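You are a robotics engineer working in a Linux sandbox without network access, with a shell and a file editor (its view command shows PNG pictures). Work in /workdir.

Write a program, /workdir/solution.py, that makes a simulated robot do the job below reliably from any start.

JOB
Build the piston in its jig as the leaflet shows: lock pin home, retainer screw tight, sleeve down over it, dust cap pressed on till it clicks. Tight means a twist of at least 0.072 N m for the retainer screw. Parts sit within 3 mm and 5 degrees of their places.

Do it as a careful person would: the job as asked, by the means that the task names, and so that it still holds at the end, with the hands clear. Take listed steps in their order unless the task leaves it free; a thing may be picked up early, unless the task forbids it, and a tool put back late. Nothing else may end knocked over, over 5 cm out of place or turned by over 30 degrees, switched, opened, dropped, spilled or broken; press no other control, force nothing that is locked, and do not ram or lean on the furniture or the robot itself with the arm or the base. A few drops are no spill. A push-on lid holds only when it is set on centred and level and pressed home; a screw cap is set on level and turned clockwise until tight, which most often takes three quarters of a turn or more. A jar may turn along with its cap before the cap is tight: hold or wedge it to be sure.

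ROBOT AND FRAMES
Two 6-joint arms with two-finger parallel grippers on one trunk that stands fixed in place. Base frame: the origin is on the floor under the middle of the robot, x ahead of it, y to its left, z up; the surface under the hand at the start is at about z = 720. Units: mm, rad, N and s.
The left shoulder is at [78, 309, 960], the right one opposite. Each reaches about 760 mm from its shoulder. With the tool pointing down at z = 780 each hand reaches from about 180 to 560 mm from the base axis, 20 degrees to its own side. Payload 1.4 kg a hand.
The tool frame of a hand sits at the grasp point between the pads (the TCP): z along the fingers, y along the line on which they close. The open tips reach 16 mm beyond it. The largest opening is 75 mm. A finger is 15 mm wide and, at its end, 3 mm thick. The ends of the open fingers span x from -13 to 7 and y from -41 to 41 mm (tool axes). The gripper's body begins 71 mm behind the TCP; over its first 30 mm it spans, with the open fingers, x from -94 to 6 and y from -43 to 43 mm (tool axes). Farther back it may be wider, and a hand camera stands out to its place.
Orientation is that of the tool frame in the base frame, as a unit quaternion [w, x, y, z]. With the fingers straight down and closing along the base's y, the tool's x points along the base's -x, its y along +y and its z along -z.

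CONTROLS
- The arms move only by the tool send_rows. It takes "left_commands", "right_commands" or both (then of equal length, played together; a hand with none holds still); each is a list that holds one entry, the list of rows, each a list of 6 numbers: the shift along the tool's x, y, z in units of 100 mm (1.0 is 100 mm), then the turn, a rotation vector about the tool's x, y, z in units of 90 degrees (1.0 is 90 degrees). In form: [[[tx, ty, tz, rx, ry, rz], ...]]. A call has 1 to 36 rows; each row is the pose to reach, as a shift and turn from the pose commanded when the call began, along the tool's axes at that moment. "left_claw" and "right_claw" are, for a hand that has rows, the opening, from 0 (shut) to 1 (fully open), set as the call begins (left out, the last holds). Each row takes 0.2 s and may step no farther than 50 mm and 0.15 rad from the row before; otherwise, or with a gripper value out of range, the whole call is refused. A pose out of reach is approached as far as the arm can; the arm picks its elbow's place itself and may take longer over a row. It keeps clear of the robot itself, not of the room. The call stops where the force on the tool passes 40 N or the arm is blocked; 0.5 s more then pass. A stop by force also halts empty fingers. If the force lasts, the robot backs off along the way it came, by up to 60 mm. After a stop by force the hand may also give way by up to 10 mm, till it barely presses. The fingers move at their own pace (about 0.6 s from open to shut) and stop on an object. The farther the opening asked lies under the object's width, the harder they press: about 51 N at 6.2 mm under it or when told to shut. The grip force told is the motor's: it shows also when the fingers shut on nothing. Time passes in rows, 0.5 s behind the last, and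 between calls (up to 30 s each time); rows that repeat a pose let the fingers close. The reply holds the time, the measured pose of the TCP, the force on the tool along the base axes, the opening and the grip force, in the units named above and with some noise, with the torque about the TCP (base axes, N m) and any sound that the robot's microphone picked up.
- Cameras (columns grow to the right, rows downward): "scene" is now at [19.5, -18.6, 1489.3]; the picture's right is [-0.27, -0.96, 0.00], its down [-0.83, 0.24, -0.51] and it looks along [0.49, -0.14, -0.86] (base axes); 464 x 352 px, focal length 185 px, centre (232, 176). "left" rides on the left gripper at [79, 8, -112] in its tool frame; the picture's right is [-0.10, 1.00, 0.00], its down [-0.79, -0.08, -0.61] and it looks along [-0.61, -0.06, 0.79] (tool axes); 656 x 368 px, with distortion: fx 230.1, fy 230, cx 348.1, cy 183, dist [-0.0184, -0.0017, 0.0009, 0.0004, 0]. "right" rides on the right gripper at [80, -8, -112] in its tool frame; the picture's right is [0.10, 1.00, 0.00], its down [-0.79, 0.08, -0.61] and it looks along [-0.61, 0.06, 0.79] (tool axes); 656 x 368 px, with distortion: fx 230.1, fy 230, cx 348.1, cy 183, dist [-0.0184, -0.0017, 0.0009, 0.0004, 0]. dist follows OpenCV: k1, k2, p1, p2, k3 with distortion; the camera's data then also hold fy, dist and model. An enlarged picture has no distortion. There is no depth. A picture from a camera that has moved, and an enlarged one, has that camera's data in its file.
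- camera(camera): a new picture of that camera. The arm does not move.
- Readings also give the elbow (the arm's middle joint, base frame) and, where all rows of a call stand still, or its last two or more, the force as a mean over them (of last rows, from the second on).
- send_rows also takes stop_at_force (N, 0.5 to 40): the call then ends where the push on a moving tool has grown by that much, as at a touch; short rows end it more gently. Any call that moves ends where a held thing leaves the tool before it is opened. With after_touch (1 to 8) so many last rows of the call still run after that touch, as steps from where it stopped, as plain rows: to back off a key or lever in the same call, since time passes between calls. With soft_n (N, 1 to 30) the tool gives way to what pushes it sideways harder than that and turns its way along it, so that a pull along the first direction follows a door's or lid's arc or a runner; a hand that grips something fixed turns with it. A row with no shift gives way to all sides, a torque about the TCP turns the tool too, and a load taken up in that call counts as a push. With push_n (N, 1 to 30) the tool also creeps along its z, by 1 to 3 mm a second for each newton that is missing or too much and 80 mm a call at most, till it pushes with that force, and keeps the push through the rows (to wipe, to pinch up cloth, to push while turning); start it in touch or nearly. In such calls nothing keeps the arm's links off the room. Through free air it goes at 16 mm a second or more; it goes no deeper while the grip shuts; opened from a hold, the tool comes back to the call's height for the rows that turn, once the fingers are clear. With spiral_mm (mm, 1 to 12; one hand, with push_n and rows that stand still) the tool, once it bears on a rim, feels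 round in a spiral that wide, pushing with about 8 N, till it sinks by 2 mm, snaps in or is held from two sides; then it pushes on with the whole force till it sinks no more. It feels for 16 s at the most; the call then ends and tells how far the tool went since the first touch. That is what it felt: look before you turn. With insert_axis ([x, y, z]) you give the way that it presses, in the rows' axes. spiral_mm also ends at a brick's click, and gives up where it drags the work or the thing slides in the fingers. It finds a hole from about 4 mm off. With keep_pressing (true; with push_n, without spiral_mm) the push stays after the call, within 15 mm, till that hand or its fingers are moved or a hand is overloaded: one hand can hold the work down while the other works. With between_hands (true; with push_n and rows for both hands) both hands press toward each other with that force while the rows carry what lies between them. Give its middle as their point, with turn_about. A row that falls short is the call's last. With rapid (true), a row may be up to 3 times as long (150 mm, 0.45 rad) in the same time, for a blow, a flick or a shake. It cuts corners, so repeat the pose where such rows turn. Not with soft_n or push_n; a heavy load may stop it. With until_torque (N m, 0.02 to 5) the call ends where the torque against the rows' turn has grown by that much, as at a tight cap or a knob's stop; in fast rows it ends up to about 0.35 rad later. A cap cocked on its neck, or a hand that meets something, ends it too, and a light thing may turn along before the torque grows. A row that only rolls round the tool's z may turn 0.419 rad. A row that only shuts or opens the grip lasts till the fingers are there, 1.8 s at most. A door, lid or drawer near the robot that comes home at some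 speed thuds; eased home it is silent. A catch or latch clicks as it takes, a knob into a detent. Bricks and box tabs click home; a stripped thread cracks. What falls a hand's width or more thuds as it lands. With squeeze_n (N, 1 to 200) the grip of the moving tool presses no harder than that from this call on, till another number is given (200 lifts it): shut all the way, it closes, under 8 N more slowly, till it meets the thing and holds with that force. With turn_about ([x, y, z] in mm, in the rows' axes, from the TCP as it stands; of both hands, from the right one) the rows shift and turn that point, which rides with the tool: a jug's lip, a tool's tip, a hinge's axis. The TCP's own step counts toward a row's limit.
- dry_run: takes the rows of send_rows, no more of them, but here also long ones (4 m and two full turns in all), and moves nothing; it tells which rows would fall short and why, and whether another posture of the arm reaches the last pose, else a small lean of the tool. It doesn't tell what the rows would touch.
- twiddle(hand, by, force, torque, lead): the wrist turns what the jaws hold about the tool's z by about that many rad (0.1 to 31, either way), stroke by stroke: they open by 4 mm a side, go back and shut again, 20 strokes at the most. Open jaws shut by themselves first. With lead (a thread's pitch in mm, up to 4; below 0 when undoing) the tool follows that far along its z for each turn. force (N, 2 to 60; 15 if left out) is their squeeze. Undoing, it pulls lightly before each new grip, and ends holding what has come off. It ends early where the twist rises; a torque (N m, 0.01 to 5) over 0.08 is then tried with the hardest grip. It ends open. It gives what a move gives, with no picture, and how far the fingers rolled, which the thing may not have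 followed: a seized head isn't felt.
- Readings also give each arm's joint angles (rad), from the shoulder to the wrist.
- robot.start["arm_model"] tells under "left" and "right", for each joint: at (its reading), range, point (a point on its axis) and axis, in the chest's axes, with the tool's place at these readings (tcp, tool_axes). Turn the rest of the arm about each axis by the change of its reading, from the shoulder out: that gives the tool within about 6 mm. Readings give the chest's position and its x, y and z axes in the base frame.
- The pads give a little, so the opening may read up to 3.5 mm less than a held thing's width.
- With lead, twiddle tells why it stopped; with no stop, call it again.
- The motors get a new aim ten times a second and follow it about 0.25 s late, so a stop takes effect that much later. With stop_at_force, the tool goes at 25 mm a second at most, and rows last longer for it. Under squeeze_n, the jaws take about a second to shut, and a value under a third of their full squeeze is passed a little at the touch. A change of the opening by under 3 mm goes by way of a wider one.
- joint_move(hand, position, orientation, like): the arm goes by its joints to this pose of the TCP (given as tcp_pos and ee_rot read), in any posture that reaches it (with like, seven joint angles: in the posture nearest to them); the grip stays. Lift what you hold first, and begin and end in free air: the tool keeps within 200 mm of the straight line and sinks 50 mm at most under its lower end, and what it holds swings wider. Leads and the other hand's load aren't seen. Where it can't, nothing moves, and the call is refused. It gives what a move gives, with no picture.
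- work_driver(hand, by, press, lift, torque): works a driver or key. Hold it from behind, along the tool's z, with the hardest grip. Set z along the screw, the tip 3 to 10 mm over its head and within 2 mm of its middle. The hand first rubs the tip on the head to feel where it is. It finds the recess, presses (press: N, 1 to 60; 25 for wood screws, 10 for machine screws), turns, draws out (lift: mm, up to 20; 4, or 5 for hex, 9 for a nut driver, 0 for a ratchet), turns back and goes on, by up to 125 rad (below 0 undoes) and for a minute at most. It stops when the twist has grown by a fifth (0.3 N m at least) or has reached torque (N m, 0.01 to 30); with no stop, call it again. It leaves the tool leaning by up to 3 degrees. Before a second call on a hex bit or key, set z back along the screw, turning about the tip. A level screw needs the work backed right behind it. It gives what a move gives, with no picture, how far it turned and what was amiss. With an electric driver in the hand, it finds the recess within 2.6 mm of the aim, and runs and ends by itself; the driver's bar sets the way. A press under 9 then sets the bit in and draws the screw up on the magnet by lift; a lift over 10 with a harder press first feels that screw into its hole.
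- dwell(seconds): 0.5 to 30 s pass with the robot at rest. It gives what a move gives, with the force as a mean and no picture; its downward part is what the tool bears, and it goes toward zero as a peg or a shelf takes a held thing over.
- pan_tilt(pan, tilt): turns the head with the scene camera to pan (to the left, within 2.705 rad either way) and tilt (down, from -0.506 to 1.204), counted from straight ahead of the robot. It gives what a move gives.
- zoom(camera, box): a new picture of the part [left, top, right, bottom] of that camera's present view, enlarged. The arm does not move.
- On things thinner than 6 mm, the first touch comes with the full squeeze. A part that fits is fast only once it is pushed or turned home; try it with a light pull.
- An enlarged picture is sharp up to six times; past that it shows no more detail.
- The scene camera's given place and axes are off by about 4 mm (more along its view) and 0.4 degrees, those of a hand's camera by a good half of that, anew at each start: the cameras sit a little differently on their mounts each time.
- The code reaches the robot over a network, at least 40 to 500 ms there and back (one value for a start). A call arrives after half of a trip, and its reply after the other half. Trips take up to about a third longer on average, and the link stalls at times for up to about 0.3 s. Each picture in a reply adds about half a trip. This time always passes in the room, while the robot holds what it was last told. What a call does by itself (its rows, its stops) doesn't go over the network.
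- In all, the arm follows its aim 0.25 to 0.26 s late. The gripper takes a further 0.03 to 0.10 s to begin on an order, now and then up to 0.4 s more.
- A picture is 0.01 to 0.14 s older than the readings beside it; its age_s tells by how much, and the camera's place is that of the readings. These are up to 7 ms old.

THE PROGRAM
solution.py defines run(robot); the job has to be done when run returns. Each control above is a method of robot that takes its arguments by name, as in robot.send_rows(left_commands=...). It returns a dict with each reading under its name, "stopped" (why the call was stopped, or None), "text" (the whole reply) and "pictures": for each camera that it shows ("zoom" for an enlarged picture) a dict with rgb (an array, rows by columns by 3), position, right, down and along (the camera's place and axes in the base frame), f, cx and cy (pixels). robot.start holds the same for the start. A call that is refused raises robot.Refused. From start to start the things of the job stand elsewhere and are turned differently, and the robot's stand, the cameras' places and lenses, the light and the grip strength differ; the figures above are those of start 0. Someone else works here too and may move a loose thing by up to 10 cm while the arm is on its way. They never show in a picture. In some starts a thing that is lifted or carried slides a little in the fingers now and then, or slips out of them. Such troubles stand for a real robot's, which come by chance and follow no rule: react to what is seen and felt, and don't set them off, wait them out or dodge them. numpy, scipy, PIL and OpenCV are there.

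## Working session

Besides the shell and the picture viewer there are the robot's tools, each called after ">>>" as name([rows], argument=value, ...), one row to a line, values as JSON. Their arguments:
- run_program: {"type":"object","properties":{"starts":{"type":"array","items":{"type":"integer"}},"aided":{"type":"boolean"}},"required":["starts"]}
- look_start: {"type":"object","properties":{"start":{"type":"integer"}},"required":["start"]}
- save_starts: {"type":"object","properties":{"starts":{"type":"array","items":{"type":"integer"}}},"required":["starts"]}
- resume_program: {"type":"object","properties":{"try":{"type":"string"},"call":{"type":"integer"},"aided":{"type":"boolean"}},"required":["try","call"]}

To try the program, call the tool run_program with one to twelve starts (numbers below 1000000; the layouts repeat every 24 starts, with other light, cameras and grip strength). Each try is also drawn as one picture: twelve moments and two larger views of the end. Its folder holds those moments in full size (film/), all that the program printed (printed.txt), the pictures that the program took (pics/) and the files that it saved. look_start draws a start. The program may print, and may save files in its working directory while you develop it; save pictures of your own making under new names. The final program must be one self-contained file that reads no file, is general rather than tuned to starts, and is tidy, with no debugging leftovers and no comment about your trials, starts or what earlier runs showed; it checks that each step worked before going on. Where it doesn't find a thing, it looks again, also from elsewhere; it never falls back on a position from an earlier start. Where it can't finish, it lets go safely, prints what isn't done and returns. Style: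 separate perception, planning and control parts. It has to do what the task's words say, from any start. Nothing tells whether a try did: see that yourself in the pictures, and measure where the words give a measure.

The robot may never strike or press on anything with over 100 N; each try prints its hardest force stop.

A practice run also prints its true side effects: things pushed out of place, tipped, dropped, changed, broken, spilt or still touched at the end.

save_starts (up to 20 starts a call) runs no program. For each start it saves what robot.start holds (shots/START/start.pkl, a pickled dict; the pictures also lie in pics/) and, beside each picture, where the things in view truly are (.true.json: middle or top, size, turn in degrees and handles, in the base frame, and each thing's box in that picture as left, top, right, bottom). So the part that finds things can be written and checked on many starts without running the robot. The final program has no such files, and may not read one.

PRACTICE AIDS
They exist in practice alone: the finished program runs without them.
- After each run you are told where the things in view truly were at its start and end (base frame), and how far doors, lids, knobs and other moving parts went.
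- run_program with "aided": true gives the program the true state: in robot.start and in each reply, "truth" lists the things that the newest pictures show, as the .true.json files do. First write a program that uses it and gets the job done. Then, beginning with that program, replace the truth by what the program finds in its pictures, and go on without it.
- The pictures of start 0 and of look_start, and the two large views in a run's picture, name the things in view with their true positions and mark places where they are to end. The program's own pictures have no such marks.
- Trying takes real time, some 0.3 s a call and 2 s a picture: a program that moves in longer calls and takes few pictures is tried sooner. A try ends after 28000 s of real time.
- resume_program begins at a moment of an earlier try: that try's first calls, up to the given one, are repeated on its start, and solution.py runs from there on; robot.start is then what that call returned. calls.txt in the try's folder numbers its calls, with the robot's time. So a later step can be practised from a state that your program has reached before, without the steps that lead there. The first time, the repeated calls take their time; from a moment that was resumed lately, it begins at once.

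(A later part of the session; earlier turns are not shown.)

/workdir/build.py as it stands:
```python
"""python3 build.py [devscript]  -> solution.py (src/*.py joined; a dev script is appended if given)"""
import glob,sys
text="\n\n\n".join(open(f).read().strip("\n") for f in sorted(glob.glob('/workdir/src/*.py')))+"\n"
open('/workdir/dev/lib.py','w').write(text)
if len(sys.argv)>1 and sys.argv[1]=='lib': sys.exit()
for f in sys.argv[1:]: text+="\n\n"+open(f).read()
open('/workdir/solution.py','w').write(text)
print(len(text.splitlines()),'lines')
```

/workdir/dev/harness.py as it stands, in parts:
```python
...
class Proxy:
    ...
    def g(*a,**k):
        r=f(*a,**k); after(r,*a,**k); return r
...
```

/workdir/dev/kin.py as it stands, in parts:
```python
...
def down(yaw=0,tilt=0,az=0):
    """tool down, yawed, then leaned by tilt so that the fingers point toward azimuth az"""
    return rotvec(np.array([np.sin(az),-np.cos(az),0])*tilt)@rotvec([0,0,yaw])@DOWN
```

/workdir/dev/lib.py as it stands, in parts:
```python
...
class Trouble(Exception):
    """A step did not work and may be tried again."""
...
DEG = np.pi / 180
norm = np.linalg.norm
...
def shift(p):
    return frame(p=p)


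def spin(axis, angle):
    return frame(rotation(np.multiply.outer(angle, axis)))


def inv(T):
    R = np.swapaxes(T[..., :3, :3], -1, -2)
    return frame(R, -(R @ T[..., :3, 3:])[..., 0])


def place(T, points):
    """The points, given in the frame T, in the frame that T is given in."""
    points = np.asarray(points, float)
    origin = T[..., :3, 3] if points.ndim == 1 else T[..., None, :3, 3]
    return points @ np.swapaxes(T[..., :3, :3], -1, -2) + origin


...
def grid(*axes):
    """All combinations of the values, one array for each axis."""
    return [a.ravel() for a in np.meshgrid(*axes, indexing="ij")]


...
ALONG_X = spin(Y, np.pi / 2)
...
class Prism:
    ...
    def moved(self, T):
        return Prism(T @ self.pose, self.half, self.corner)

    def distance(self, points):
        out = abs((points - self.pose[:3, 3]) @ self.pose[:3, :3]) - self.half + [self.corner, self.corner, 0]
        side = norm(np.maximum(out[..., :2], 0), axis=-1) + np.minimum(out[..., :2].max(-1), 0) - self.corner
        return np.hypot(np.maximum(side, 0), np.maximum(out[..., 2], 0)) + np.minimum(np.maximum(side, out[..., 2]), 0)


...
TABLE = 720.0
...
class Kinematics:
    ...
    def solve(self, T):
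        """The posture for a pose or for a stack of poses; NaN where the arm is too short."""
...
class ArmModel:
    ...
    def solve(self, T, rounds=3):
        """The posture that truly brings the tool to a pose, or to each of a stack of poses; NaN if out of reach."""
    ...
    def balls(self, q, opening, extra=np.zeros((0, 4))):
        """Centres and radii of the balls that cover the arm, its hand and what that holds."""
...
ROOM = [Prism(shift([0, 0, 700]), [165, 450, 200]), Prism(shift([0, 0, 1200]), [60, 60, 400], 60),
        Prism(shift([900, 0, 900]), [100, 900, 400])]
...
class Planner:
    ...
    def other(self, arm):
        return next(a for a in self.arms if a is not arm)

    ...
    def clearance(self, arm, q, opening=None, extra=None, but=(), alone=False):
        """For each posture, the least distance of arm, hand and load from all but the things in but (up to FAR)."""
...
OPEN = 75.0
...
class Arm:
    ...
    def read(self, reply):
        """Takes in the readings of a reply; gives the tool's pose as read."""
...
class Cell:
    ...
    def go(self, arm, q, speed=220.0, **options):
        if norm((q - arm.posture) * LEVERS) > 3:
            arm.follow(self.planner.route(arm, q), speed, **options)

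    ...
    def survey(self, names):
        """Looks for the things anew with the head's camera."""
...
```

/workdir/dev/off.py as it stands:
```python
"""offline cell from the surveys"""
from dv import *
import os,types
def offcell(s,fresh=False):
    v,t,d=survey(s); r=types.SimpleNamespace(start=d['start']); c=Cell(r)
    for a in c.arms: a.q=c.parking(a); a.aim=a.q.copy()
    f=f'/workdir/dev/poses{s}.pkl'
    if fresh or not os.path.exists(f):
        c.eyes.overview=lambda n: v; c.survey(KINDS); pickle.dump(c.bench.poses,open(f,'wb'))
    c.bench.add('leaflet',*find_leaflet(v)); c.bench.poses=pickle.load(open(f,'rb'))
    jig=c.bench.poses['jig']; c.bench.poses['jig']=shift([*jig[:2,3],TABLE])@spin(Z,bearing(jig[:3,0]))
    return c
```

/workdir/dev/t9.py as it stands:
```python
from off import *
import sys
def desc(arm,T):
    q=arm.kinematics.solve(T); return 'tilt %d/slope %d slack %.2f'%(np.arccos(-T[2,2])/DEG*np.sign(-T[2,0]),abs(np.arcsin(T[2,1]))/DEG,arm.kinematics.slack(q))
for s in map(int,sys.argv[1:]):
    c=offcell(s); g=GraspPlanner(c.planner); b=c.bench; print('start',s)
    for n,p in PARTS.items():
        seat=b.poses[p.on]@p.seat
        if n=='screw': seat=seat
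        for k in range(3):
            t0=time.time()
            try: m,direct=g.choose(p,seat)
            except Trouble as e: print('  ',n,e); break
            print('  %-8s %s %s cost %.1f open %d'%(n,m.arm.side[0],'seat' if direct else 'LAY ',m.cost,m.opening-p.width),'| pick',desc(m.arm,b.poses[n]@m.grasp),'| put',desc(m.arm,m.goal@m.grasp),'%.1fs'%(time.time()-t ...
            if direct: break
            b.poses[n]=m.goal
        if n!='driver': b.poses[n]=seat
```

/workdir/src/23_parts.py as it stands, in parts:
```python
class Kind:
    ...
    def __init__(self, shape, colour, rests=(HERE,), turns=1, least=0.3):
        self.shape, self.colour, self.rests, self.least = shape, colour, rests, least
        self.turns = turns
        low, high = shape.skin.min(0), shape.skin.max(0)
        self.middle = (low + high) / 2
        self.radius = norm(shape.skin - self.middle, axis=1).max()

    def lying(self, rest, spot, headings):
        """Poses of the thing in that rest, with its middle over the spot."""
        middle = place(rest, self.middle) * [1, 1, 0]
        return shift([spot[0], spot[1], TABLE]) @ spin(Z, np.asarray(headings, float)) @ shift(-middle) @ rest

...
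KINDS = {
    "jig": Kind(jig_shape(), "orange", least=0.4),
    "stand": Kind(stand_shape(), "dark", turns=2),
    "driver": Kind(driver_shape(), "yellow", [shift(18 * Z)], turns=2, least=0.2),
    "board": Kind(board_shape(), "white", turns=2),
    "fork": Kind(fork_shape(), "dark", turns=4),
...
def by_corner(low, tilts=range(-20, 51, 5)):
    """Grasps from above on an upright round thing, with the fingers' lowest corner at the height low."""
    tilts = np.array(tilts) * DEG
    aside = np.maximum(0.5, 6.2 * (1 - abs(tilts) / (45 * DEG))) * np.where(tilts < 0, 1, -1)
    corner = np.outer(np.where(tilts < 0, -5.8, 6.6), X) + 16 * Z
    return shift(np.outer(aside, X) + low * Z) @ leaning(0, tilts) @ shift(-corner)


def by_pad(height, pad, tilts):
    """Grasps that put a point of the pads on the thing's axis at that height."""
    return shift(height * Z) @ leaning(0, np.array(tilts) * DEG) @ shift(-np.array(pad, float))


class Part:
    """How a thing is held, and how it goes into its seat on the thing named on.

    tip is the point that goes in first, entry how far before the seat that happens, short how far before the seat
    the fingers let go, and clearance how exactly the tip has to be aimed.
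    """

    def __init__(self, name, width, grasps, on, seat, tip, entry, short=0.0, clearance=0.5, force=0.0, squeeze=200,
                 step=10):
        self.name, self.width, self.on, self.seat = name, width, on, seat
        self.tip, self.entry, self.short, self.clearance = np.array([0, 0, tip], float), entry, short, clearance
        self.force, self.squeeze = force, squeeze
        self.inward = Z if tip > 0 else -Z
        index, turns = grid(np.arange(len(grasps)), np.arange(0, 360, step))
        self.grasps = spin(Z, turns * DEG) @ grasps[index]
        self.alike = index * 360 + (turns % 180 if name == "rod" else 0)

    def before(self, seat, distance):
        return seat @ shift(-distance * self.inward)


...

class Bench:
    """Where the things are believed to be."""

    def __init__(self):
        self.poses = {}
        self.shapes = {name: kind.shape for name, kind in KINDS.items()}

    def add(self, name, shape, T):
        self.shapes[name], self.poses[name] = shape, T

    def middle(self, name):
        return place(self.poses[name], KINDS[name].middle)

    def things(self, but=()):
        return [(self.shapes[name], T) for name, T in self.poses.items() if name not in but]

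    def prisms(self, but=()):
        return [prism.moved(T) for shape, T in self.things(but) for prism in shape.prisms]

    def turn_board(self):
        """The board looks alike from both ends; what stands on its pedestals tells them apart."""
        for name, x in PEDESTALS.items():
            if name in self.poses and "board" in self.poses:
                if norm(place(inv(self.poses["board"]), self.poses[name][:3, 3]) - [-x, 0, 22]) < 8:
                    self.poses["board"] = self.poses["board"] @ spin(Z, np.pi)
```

View /tmp/a.png

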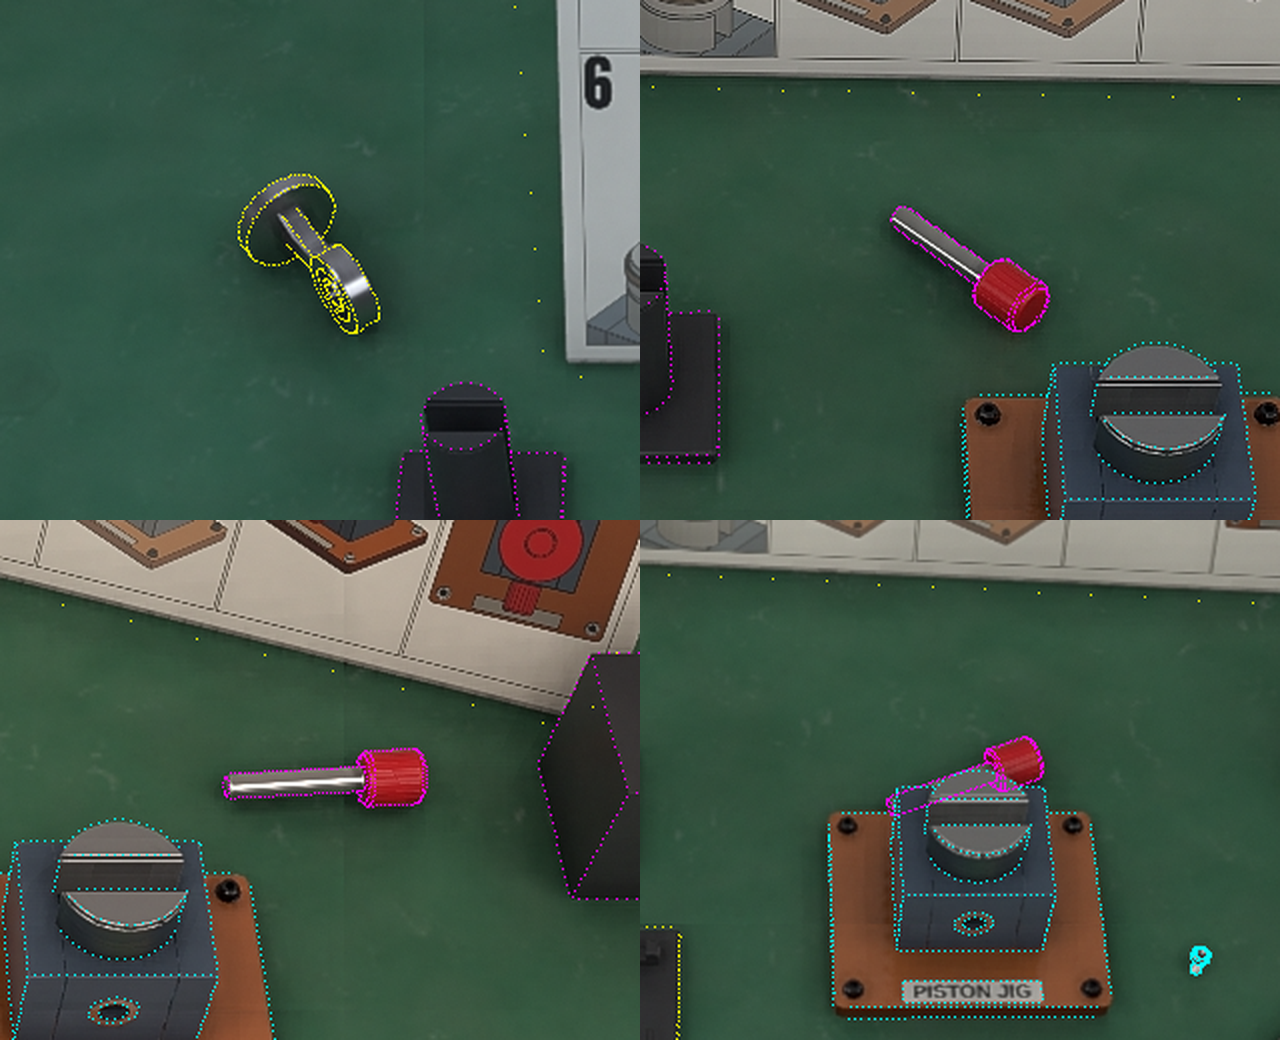

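```bash
cd /workdir; python3 - <<'E'
p='src/23_parts.py'; s=open(p).read()
a=s.index("class Part:"); b=s.index("class Bench:")
s=s[:a]+'''def by_ends(height, away):
    """Grasps with the jaws along the thing's axis and the fingertips so far away from it."""
    return shift(height * Z) @ spin(X, np.array([-90, 90]) * DEG) @ shift([-0.4, 0, -16 - away])


class Hold:
    """One way to hold a part: the tool's poses in the part's frame, turned about its axis; alike ones share a key."""

    def __init__(self, width, grasps, turns=range(0, 360, 10), round_part=True, seats=True):
        self.width, self.seats = width, seats
        index, turns = grid(np.arange(len(grasps)), np.array(turns))
        self.grasps = spin(Z, turns * DEG) @ grasps[index]
        self.alike = index * 360 + (0 if round_part else turns % 180)

    def least_alike(self, cost):
        """For each grasp, the least cost among the grasps that differ from it only by the part's symmetry."""
        least = np.empty_like(cost)
        for key in np.unique(self.alike):
            least[..., self.alike == key] = cost[..., self.alike == key].min(-1, keepdims=True)
        return least


class Part:
    """How a thing is held, and how it goes into its seat on the thing named on.

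    tip is the point that goes in first, entry how far before the seat that happens, short how far before the seat
    the fingers let go, and clearance how exactly the tip has to be aimed.
    """

    def __init__(self, name, holds, on, seat, tip, entry, short=0.0, clearance=0.5, force=0.0, squeeze=200):
        self.name, self.holds, self.on, self.seat = name, holds, on, seat
        self.tip, self.entry, self.short, self.clearance = tip * Z, entry, short, clearance
        self.force, self.squeeze = force, squeeze
        self.inward = Z if tip > 0 else -Z

    def before(self, seat, distance):
        return seat @ shift(-distance * self.inward)


ALL_ROUND = range(-180, 180, 10)
SIDEWAYS = [*range(-140, -44, 10), *range(49, 141, 7)]
ROD_HOLDS = [Hold(47.1, by_pad(3.5, (1, 0, 9), [*range(-130, -39, 10), *range(0, 137, 8)]), round_part=False),
             Hold(12.2, by_pad(-46.3, (0, 0, 4), ALL_ROUND), (90, 270), False, False),
             Hold(38.8, by_pad(-46.3, (0.5, 0, 11), ALL_ROUND), (0, 180), False, False),
             Hold(7.1, by_ends(3.55, 12), round_part=False, seats=False)]
PIN_HOLDS = [Hold(22.8, by_pad(-13.5, (0.5, 0, 10.5), SIDEWAYS)), Hold(23.3, by_ends(-11.65, 5.8), seats=False)]
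SCREW_HOLDS = [Hold(8.8, by_corner(-2.0))]
DRIVER_HOLDS = [Hold(42.0, by_pad(150, (-4, 0, -4), range(20, 76, 5)))]
PARTS = {part.name: part for part in (
    Part("rod", ROD_HOLDS, "jig", shift(80 * Z), -65.7, 65.7, short=6.0, clearance=0.6),
    Part("pin", PIN_HOLDS, "jig", shift([-30.84, 0, 33.5]) @ ALONG_X, 57.0, 57.0, short=22.0),
    Part("seal", [Hold(48.8, by_corner(0.8))], "rod", shift(7.1 * Z), 0.0, 5.0, clearance=0.45, squeeze=25),
    Part("retainer", [Hold(44.7, by_corner(3.4))], "seal", shift(2.4 * Z), 0.0, 4.6, 0.6, clearance=0.4, squeeze=25),
    Part("screw", SCREW_HOLDS, "retainer", shift(7.9 * Z), -11.4, 11.4, short=6.0, squeeze=25),
    Part("driver", DRIVER_HOLDS, "screw", shift(1.5 * Z), 0.0, 2.5, clearance=0.4),
    Part("sleeve", [Hold(59.2, by_corner(38.0))], "jig", shift(57.7 * Z), 0.0, 36.4, clearance=0.45),
    Part("cap", [Hold(21.8, by_corner(7.6))], "sleeve", shift(47.4 * Z), 0.0, 4.8, clearance=0.8),
)}


'''+s[b:]
open(p,'w').write(s)
E
cat > src/41_grasps.py <<'E'
class Move:
    """A hand's grasp on a part (the tool in the part's frame), and the pose in which it sets the part down."""

    def __init__(self, arm, hold, spare, grasp, goal, cost):
        self.arm, self.hold, self.grasp, self.goal, self.cost = arm, hold, grasp, goal, cost
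        self.opening = min(OPEN, hold.width + spare)


class GraspPlanner:
    """Chooses hand and grasp so that a part can be both picked up and put where it has to go."""

    LIFT = 30.0

    def __init__(self, planner):
        self.planner, self.bench = planner, planner.bench

    @staticmethod
    def ease(arm, poses):
        """How awkward each of the tool's poses is for the arm; infinite out of reach or down on the table."""
        q = arm.kinematics.solve(poses)
        slack = arm.kinematics.slack(q)
        corners = np.array([[80, 0, -115, 1], [-90, 45, -75, 1], [-90, -45, -75, 1]])
        cost = 0.25 / np.maximum(slack, 0.01) + 0.6 * q[..., 4] ** 2 + 0.1 * q[..., 5] ** 2
        cost += 6 * poses[..., 2, 1] ** 2 + 0.8 * (1 + poses[..., 2, 2])
        return np.where((slack > 0.08) & ((poses[..., 2, :] @ corners.T).min(-1) > TABLE + 8), cost, np.inf)

    def with_room(self, arm, cost, poses, opening, needed, but=()):
        """Adds to the costs what it takes to be in these poses with the jaws so far open."""
        cost, some = cost.copy(), np.isfinite(cost)
        if some.any():
            room = self.planner.clearance(arm, arm.model.solve(poses[some], 1), opening, np.zeros((0, 4)), but, True)
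            cost[some] += np.where(room > needed, 2 / np.maximum(room - needed + 1, 1), np.inf)
        return cost

    def pick_costs(self, arm, part, hold, T, spare):
        poses, opening = T @ hold.grasps, min(OPEN, hold.width + spare)
        cost = self.ease(arm, poses)
        if part.name == "driver":
            cost[abs(hold.grasps[:, 0, 1]) > 0.01] = np.inf
        cost = self.with_room(arm, cost, poses, opening, 0.3)
        cost = self.with_room(arm, cost, poses, hold.width, 0.3, [part.name])
        for lift in (0.3 * self.LIFT, self.LIFT):
            cost = self.with_room(arm, cost, shift(lift * Z) @ poses, opening, 0.3)
        return cost

    def seat_costs(self, arm, part, hold, seat):
        if not hold.seats:
            return np.full(len(hold.grasps), np.inf)
        poses, above = (part.before(seat, distance) @ hold.grasps for distance in (part.short, part.entry + 14))
        cost = (self.ease(arm, poses) + self.ease(arm, above)) / 2
        wrist = place(poses, [-44, 0, -240]) - place(seat, part.tip)
        cost += (0.3 + part.force / 5) * (norm(np.cross(wrist, seat[:3, 2]), axis=1) / 120) ** 2
        cost = self.with_room(arm, cost, poses, hold.width + 10, 2, [part.name])
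        return self.with_room(arm, cost, above, hold.width, 6, [part.name])

    def costs(self, method, part, *arguments):
        return {(arm, hold): method(arm, part, hold, *arguments) for arm in self.planner.arms for hold in part.holds}

    @staticmethod
    def link(first, second, spare, goal):
        """The best move with the costs first at the one end and second at the other."""
        moves = []
        for arm, hold in first:
            total = first[arm, hold] + hold.least_alike(second[arm, hold])
            a = total.argmin()
            b = np.where(hold.alike == hold.alike[a], second[arm, hold], np.inf).argmin()
            moves.append(Move(arm, hold, spare, hold.grasps[a], goal @ hold.grasps[b] @ inv(hold.grasps[a]), total[a]))
        return min(moves, key=lambda move: move.cost)

    def choose(self, part, seat):
        """The next move for a part, and whether that ends in its seat; if not, it lays the part out better."""
        seats = self.costs(self.seat_costs, part, seat)
        options = []
        for spare, penalty in ((18, 0), (11, 1.5), (7, 4)):
            picks = self.costs(self.pick_costs, part, self.bench.poses[part.name], spare)
            direct = self.link(picks, seats, spare, seat)
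            options.append((direct.cost + penalty, direct, True))
            if min(option[0] for option in options) > 9 and part.name != "driver":
                options += [(move.cost + penalty, move, False) for move in self.lay_outs(part, spare, picks, seats)]
            cost, move, seated = min(options, key=lambda option: option[0])
            if cost < 11:
                break
        if not np.isfinite(cost):
            raise Trouble(f"no hand can get at the {part.name}")
        return move, seated

    def free_spots(self, part, count=6):
        """Spots on the table with room for a part and a hand, spread over the middle of the bench."""
        x, y = grid(np.arange(300, 540, 20.0), np.arange(-300, 301, 20.0))
        spots = np.c_[x, y, np.full(len(x), TABLE + 10)]
        room = np.min([prism.distance(spots) for prism in self.bench.prisms([part.name])], 0) - KINDS[part.name].radius
        merit, chosen = np.where(room > 12, np.minimum(room, 60) - abs(y) / 15 - abs(x - 400) / 8, -np.inf), []
        while len(chosen) < count and np.isfinite(merit).any():
            chosen.append(spots[merit.argmax()])
            merit[norm(spots - chosen[-1], axis=1) < 75] = -np.inf
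        return chosen

    def lay_outs(self, part, spare, picks, seats):
        """Moves to free spots, with the cost of going on from there to the seat added."""
        kind, kept = KINDS[part.name], self.bench.poses[part.name]
        picks = {key: cost for key, cost in picks.items() if np.isfinite(cost).any()}
        seats = {key: cost for key, cost in seats.items() if np.isfinite(cost).any()}
        poses = np.array([T for spot in self.free_spots(part) for rest in kind.stable
                          for T in kind.lying(rest, spot, np.arange(0, 360, 30 if abs(rest[2, 2]) < 0.99 else 360) * DEG)])
        if not (picks and seats and len(poses)):
            return []

        def estimate(costs):
            totals = []
            for (arm, hold), cost in costs.items():
                cost = hold.least_alike(cost)
                some = np.isfinite(cost)
                totals.append((self.ease(arm, poses[:, None] @ hold.grasps[some]) + cost[some]).min(1))
            return np.min(totals, 0)

        moves = []
        for T in poses[np.argsort(estimate(picks) + np.minimum(estimate(seats), 30))[:12]]:
            self.bench.poses[part.name] = T
            there = {(arm, hold): self.pick_costs(arm, part, hold, T, 18) for arm, hold in {**picks, **seats}}
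            move = self.link(picks, there, spare, T)
            move.cost += min(self.link(seats, there, spare, T).cost, 30)
            moves += [move] * bool(np.isfinite(move.cost))
            if len(moves) == 3:
                break
        self.bench.poses[part.name] = kept
        return moves
E
python3 - <<'E'
p='/workdir/src/23_parts.py'; s=open(p).read()
s=s.replace('''        self.radius = norm(''','''        self.stable = [rest for rest in rests if place(rest, shape.skin)[:, 2].min() < 2][:2]
        self.radius = norm(''')
open(p,'w').write(s)
E
python3 build.py lib; cd dev; sed -i "s/m.opening-p.width/m.opening-m.hold.width/; s/'  %-8s %s %s cost/'  %-8s %s h%d %s cost/; s/(n,m.arm.side\[0\],/(n,m.arm.side[0],p.holds.index(m.hold),/" t9.py; (python3 t9.py 0 1 2 3 4 5 > /tmp/o1.txt 2>&1 &  python3 t9.py 6 7 8 9 10 11 > /tmp/o2.txt 2>&1; wait); cat /tmp/o1.txt /tmp/o2.txt | sed 's/slack //g; s/tilt //g; s/slope //g' | grep -E "start|rod|pin|hand|Err|line"
```

```text
start 0
  rod      r h0 seat cost 4.0 open 17 | pick -46/4 0.56 | put 40/0 0.66 0.8s
  pin      l h0 seat cost 3.8 open 17 | pick 28/0 0.84 | put 37/10 0.44 0.5s
start 1
  rod      r h0 seat cost 3.1 open 17 | pick -26/1 0.63 | put 48/0 1.18 0.9s
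  pin      r h0 LAY  cost 6.1 open 17 | pick 4/0 0.90 | put 6/0 0.53 1.3s
  pin      r h0 seat cost 3.4 open 17 | pick 9/0 0.58 | put 14/0 0.91 0.3s
start 2
  rod      r h3 LAY  cost 7.3 open 18 | pick 51/3 0.90 | put -42/15 0.62 1.8s
  rod      r h0 seat cost 3.2 open 17 | pick -18/0 0.50 | put 56/0 0.70 0.9s
  pin      l h0 LAY  cost 6.2 open 17 | pick 23/0 0.58 | put 26/0 0.92 1.6s
  pin      r h0 seat cost 3.2 open 17 | pick 1/0 0.78 | put 7/0 0.94 0.8s
start 3
  rod      l h0 seat cost 4.5 open 17 | pick 40/1 0.82 | put -40/0 0.37 1.3s
  pin      l h0 seat cost 3.2 open 17 | pick 14/0 0.89 | put 21/0 1.06 0.9s
start 4
   rod no hand can get at the rod
  pin      l h0 seat cost 3.2 open 17 | pick 26/0 1.06 | put 36/0 0.57 0.5s
start 5
  rod      r h0 seat cost 5.4 open 17 | pick 27/8 1.11 | put -59/0 0.26 0.6s
  pin      r h0 seat cost 3.0 open 17 | pick 9/0 1.09 | put 14/0 1.15 0.6s
start 6
  rod      r h0 LAY  cost 5.8 open 17 | pick 18/4 0.85 | put 18/0 1.14 1.8s
  rod      l h0 seat cost 3.7 open 17 | pick -29/0 0.57 | put 56/0 0.59 0.6s
  pin      r h0 seat cost 3.1 open 17 | pick 6/0 0.83 | put 14/0 1.06 0.7s
start 7
  rod      l h0 LAY  cost 5.9 open 17 | pick 9/0 0.75 | put 10/0 0.78 2.3s
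  rod      l h0 seat cost 3.7 open 17 | pick -30/9 0.80 | put 56/0 0.72 1.0s
   pin no hand can get at the pin
start 8
  rod      l h0 seat cost 4.8 open 17 | pick -21/0 0.36 | put 64/0 0.51 0.7s
  pin      r h0 seat cost 3.8 open 17 | pick -1/0 0.34 | put 7/0 0.79 0.6s
start 9
  rod      r h0 LAY  cost 6.2 open 17 | pick -5/0 0.88 | put -10/9 0.77 1.9s
  rod      r h0 seat cost 3.8 open 17 | pick -45/0 0.62 | put 40/0 0.66 0.5s
  pin      r h1 LAY  cost 7.4 open 17 | pick 29/0 0.83 | put 11/5 0.92 1.3s
  pin      r h0 seat cost 3.0 open 17 | pick 9/0 1.07 | put 14/0 1.00 0.4s
start 10
  rod      l h0 seat cost 4.0 open 17 | pick -31/0 0.41 | put 56/0 0.49 0.7s
  pin      r h0 seat cost 4.0 open 17 | pick 18/9 0.57 | put 21/0 1.03 0.4s
start 11
  rod      l h0 LAY  cost 5.7 open 17 | pick 34/0 1.01 | put 34/0 1.22 1.9s
  rod      r h0 seat cost 3.7 open 17 | pick -45/0 0.62 | put 40/0 0.68 0.8s
  pin      r h1 LAY  cost 7.9 open 17 | pick 20/2 0.27 | put 11/5 1.03 1.4s
  pin      r h0 seat cost 3.1 open 17 | pick 9/0 1.09 | put 14/0 0.93 0.3s
```

```bash
cd /workdir/dev; cat > t10.py <<'E'
from off import *
for s,n in ((4,'rod'),(7,'pin')):
    c=offcell(s); v,t,d=survey(s); g=GraspPlanner(c.planner); b=c.bench; p=PARTS[n]; T=b.poses[n]
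    print(s,n,T[:3,3],T[:3,2],T[:3,0],'jig',b.poses['jig'][:3,3])
    for arm in c.arms:
      for h in p.holds:
        P=T@h.grasps; e=g.ease(arm,P); ok=np.isfinite(e)
        if not ok.any(): continue
        q=arm.model.solve(P[ok]); cl=c.planner.clearance(arm,q,h.width+7,alone=True); 
        for i in np.argsort(-cl)[:3]:
            C,R=arm.model.balls(q[i],h.width+7); D={k:min((pr.moved(Tk).distance(C)-R).min() for pr in b.shapes[k].prisms) for k,Tk in b.poses.items()}; D['table']=(C[:,2]-R-720).min(); D['room']=min((pr.distance(C)-R)[3:].min() for pr in ROOM)
            k=min(D,key=D.get); t=P[ok][i]
            print('  ',arm.side,h.width,ok.sum(),'%.1f'%cl[i],k,'tilt %d'%(np.arccos(-t[2,2])/DEG),'slack %.2f'%arm.kinematics.slack(q[i]),np.isfinite(g.pick_costs(arm,p,h,T,7)).sum())
E
python3 t10.py
```

```text
4 rod [749.21 196.03 743.47] [0.79 0.6  0.08] [-0.6  0.8  0. ] jig [530.26 -99.89 720.  ]
   left 47.1 17 2.4 table tilt 57 slack 0.46 0
   left 47.1 17 2.2 table tilt 50 slack 0.26 0
   left 47.1 17 -1.0 table tilt 61 slack 0.65 0
7 pin [626.3  -88.67 731.88] [ 0.75  0.65 -0.15] [-0.11 -0.1  -0.99] jig [ 519.57 -140.08  720.  ]
   left 22.8 45 -1.2 table tilt 39 slack 0.21 0
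   left 22.8 45 -1.6 table tilt 40 slack 0.34 0
   left 22.8 45 -1.6 table tilt 41 slack 0.35 0
   left 23.3 2 0.8 pin tilt 50 slack 0.30 1
   left 23.3 2 -7.6 rest tilt 60 slack 0.68 1
   right 22.8 39 2.9 jig tilt 35 slack 0.53 4
   right 22.8 39 1.4 table tilt 38 slack 0.32 4
   right 22.8 39 1.3 table tilt 44 slack 0.67 4
```

```bash
cd /workdir; ls; wc -l src/*.py dev/*.py; cat build.py
```

```text
build.py
dev
pics
runs
shots
solution.py
src
start0
    17 src/00_head.py
   104 src/10_geometry.py
   119 src/20_shapes.py
   178 src/21_things.py
    77 src/22_kinematics.py
   143 src/23_parts.py
    98 src/24_arm_model.py
   238 src/30_vision.py
    88 src/31_find.py
    87 src/32_eyes.py
   123 src/40_planner.py
   126 src/41_grasps.py
   175 src/50_arm.py
    74 src/60_job.py
    20 dev/a1.py
    15 dev/a2.py
    23 dev/a3.py
    68 dev/a4.py
     4 dev/a5.py
    47 dev/a6.py
    27 dev/a7.py
    20 dev/a8.py
    76 dev/calib.py
    57 dev/dv.py
    23 dev/e1.py
    15 dev/e_base.py
    30 dev/e_ilc.py
    30 dev/e_ilc2.py
    31 dev/e_single.py
    30 dev/e_survey.py
    78 dev/ex.py
    54 dev/harness.py
    25 dev/jigm.py
    47 dev/kin.py
  1673 dev/lib.py
    12 dev/mont.py
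    12 dev/off.py
    50 dev/parts.py
     9 dev/setp.py
    12 dev/t1.py
    13 dev/t10.py
    10 dev/t2.py
    28 dev/t3.py
     4 dev/t4.py
    22 dev/t5.py
    11 dev/t6.py
     9 dev/t7.py
    13 dev/t8.py
    17 dev/t9.py
   142 dev/vis.py
    29 dev/vw.py
  4433 total
"""python3 build.py [devscript]  -> solution.py (src/*.py joined; a dev script is appended if given)"""
import glob,sys
text="\n\n\n".join(open(f).read().strip("\n") for f in sorted(glob.glob('/workdir/src/*.py')))+"\n"
open('/workdir/dev/lib.py','w').write(text)
if len(sys.argv)>1 and sys.argv[1]=='lib': sys.exit()
for f in sys.argv[1:]: text+="\n\n"+open(f).read()
open('/workdir/solution.py','w').write(text)
print(len(text.splitlines()),'lines')
```

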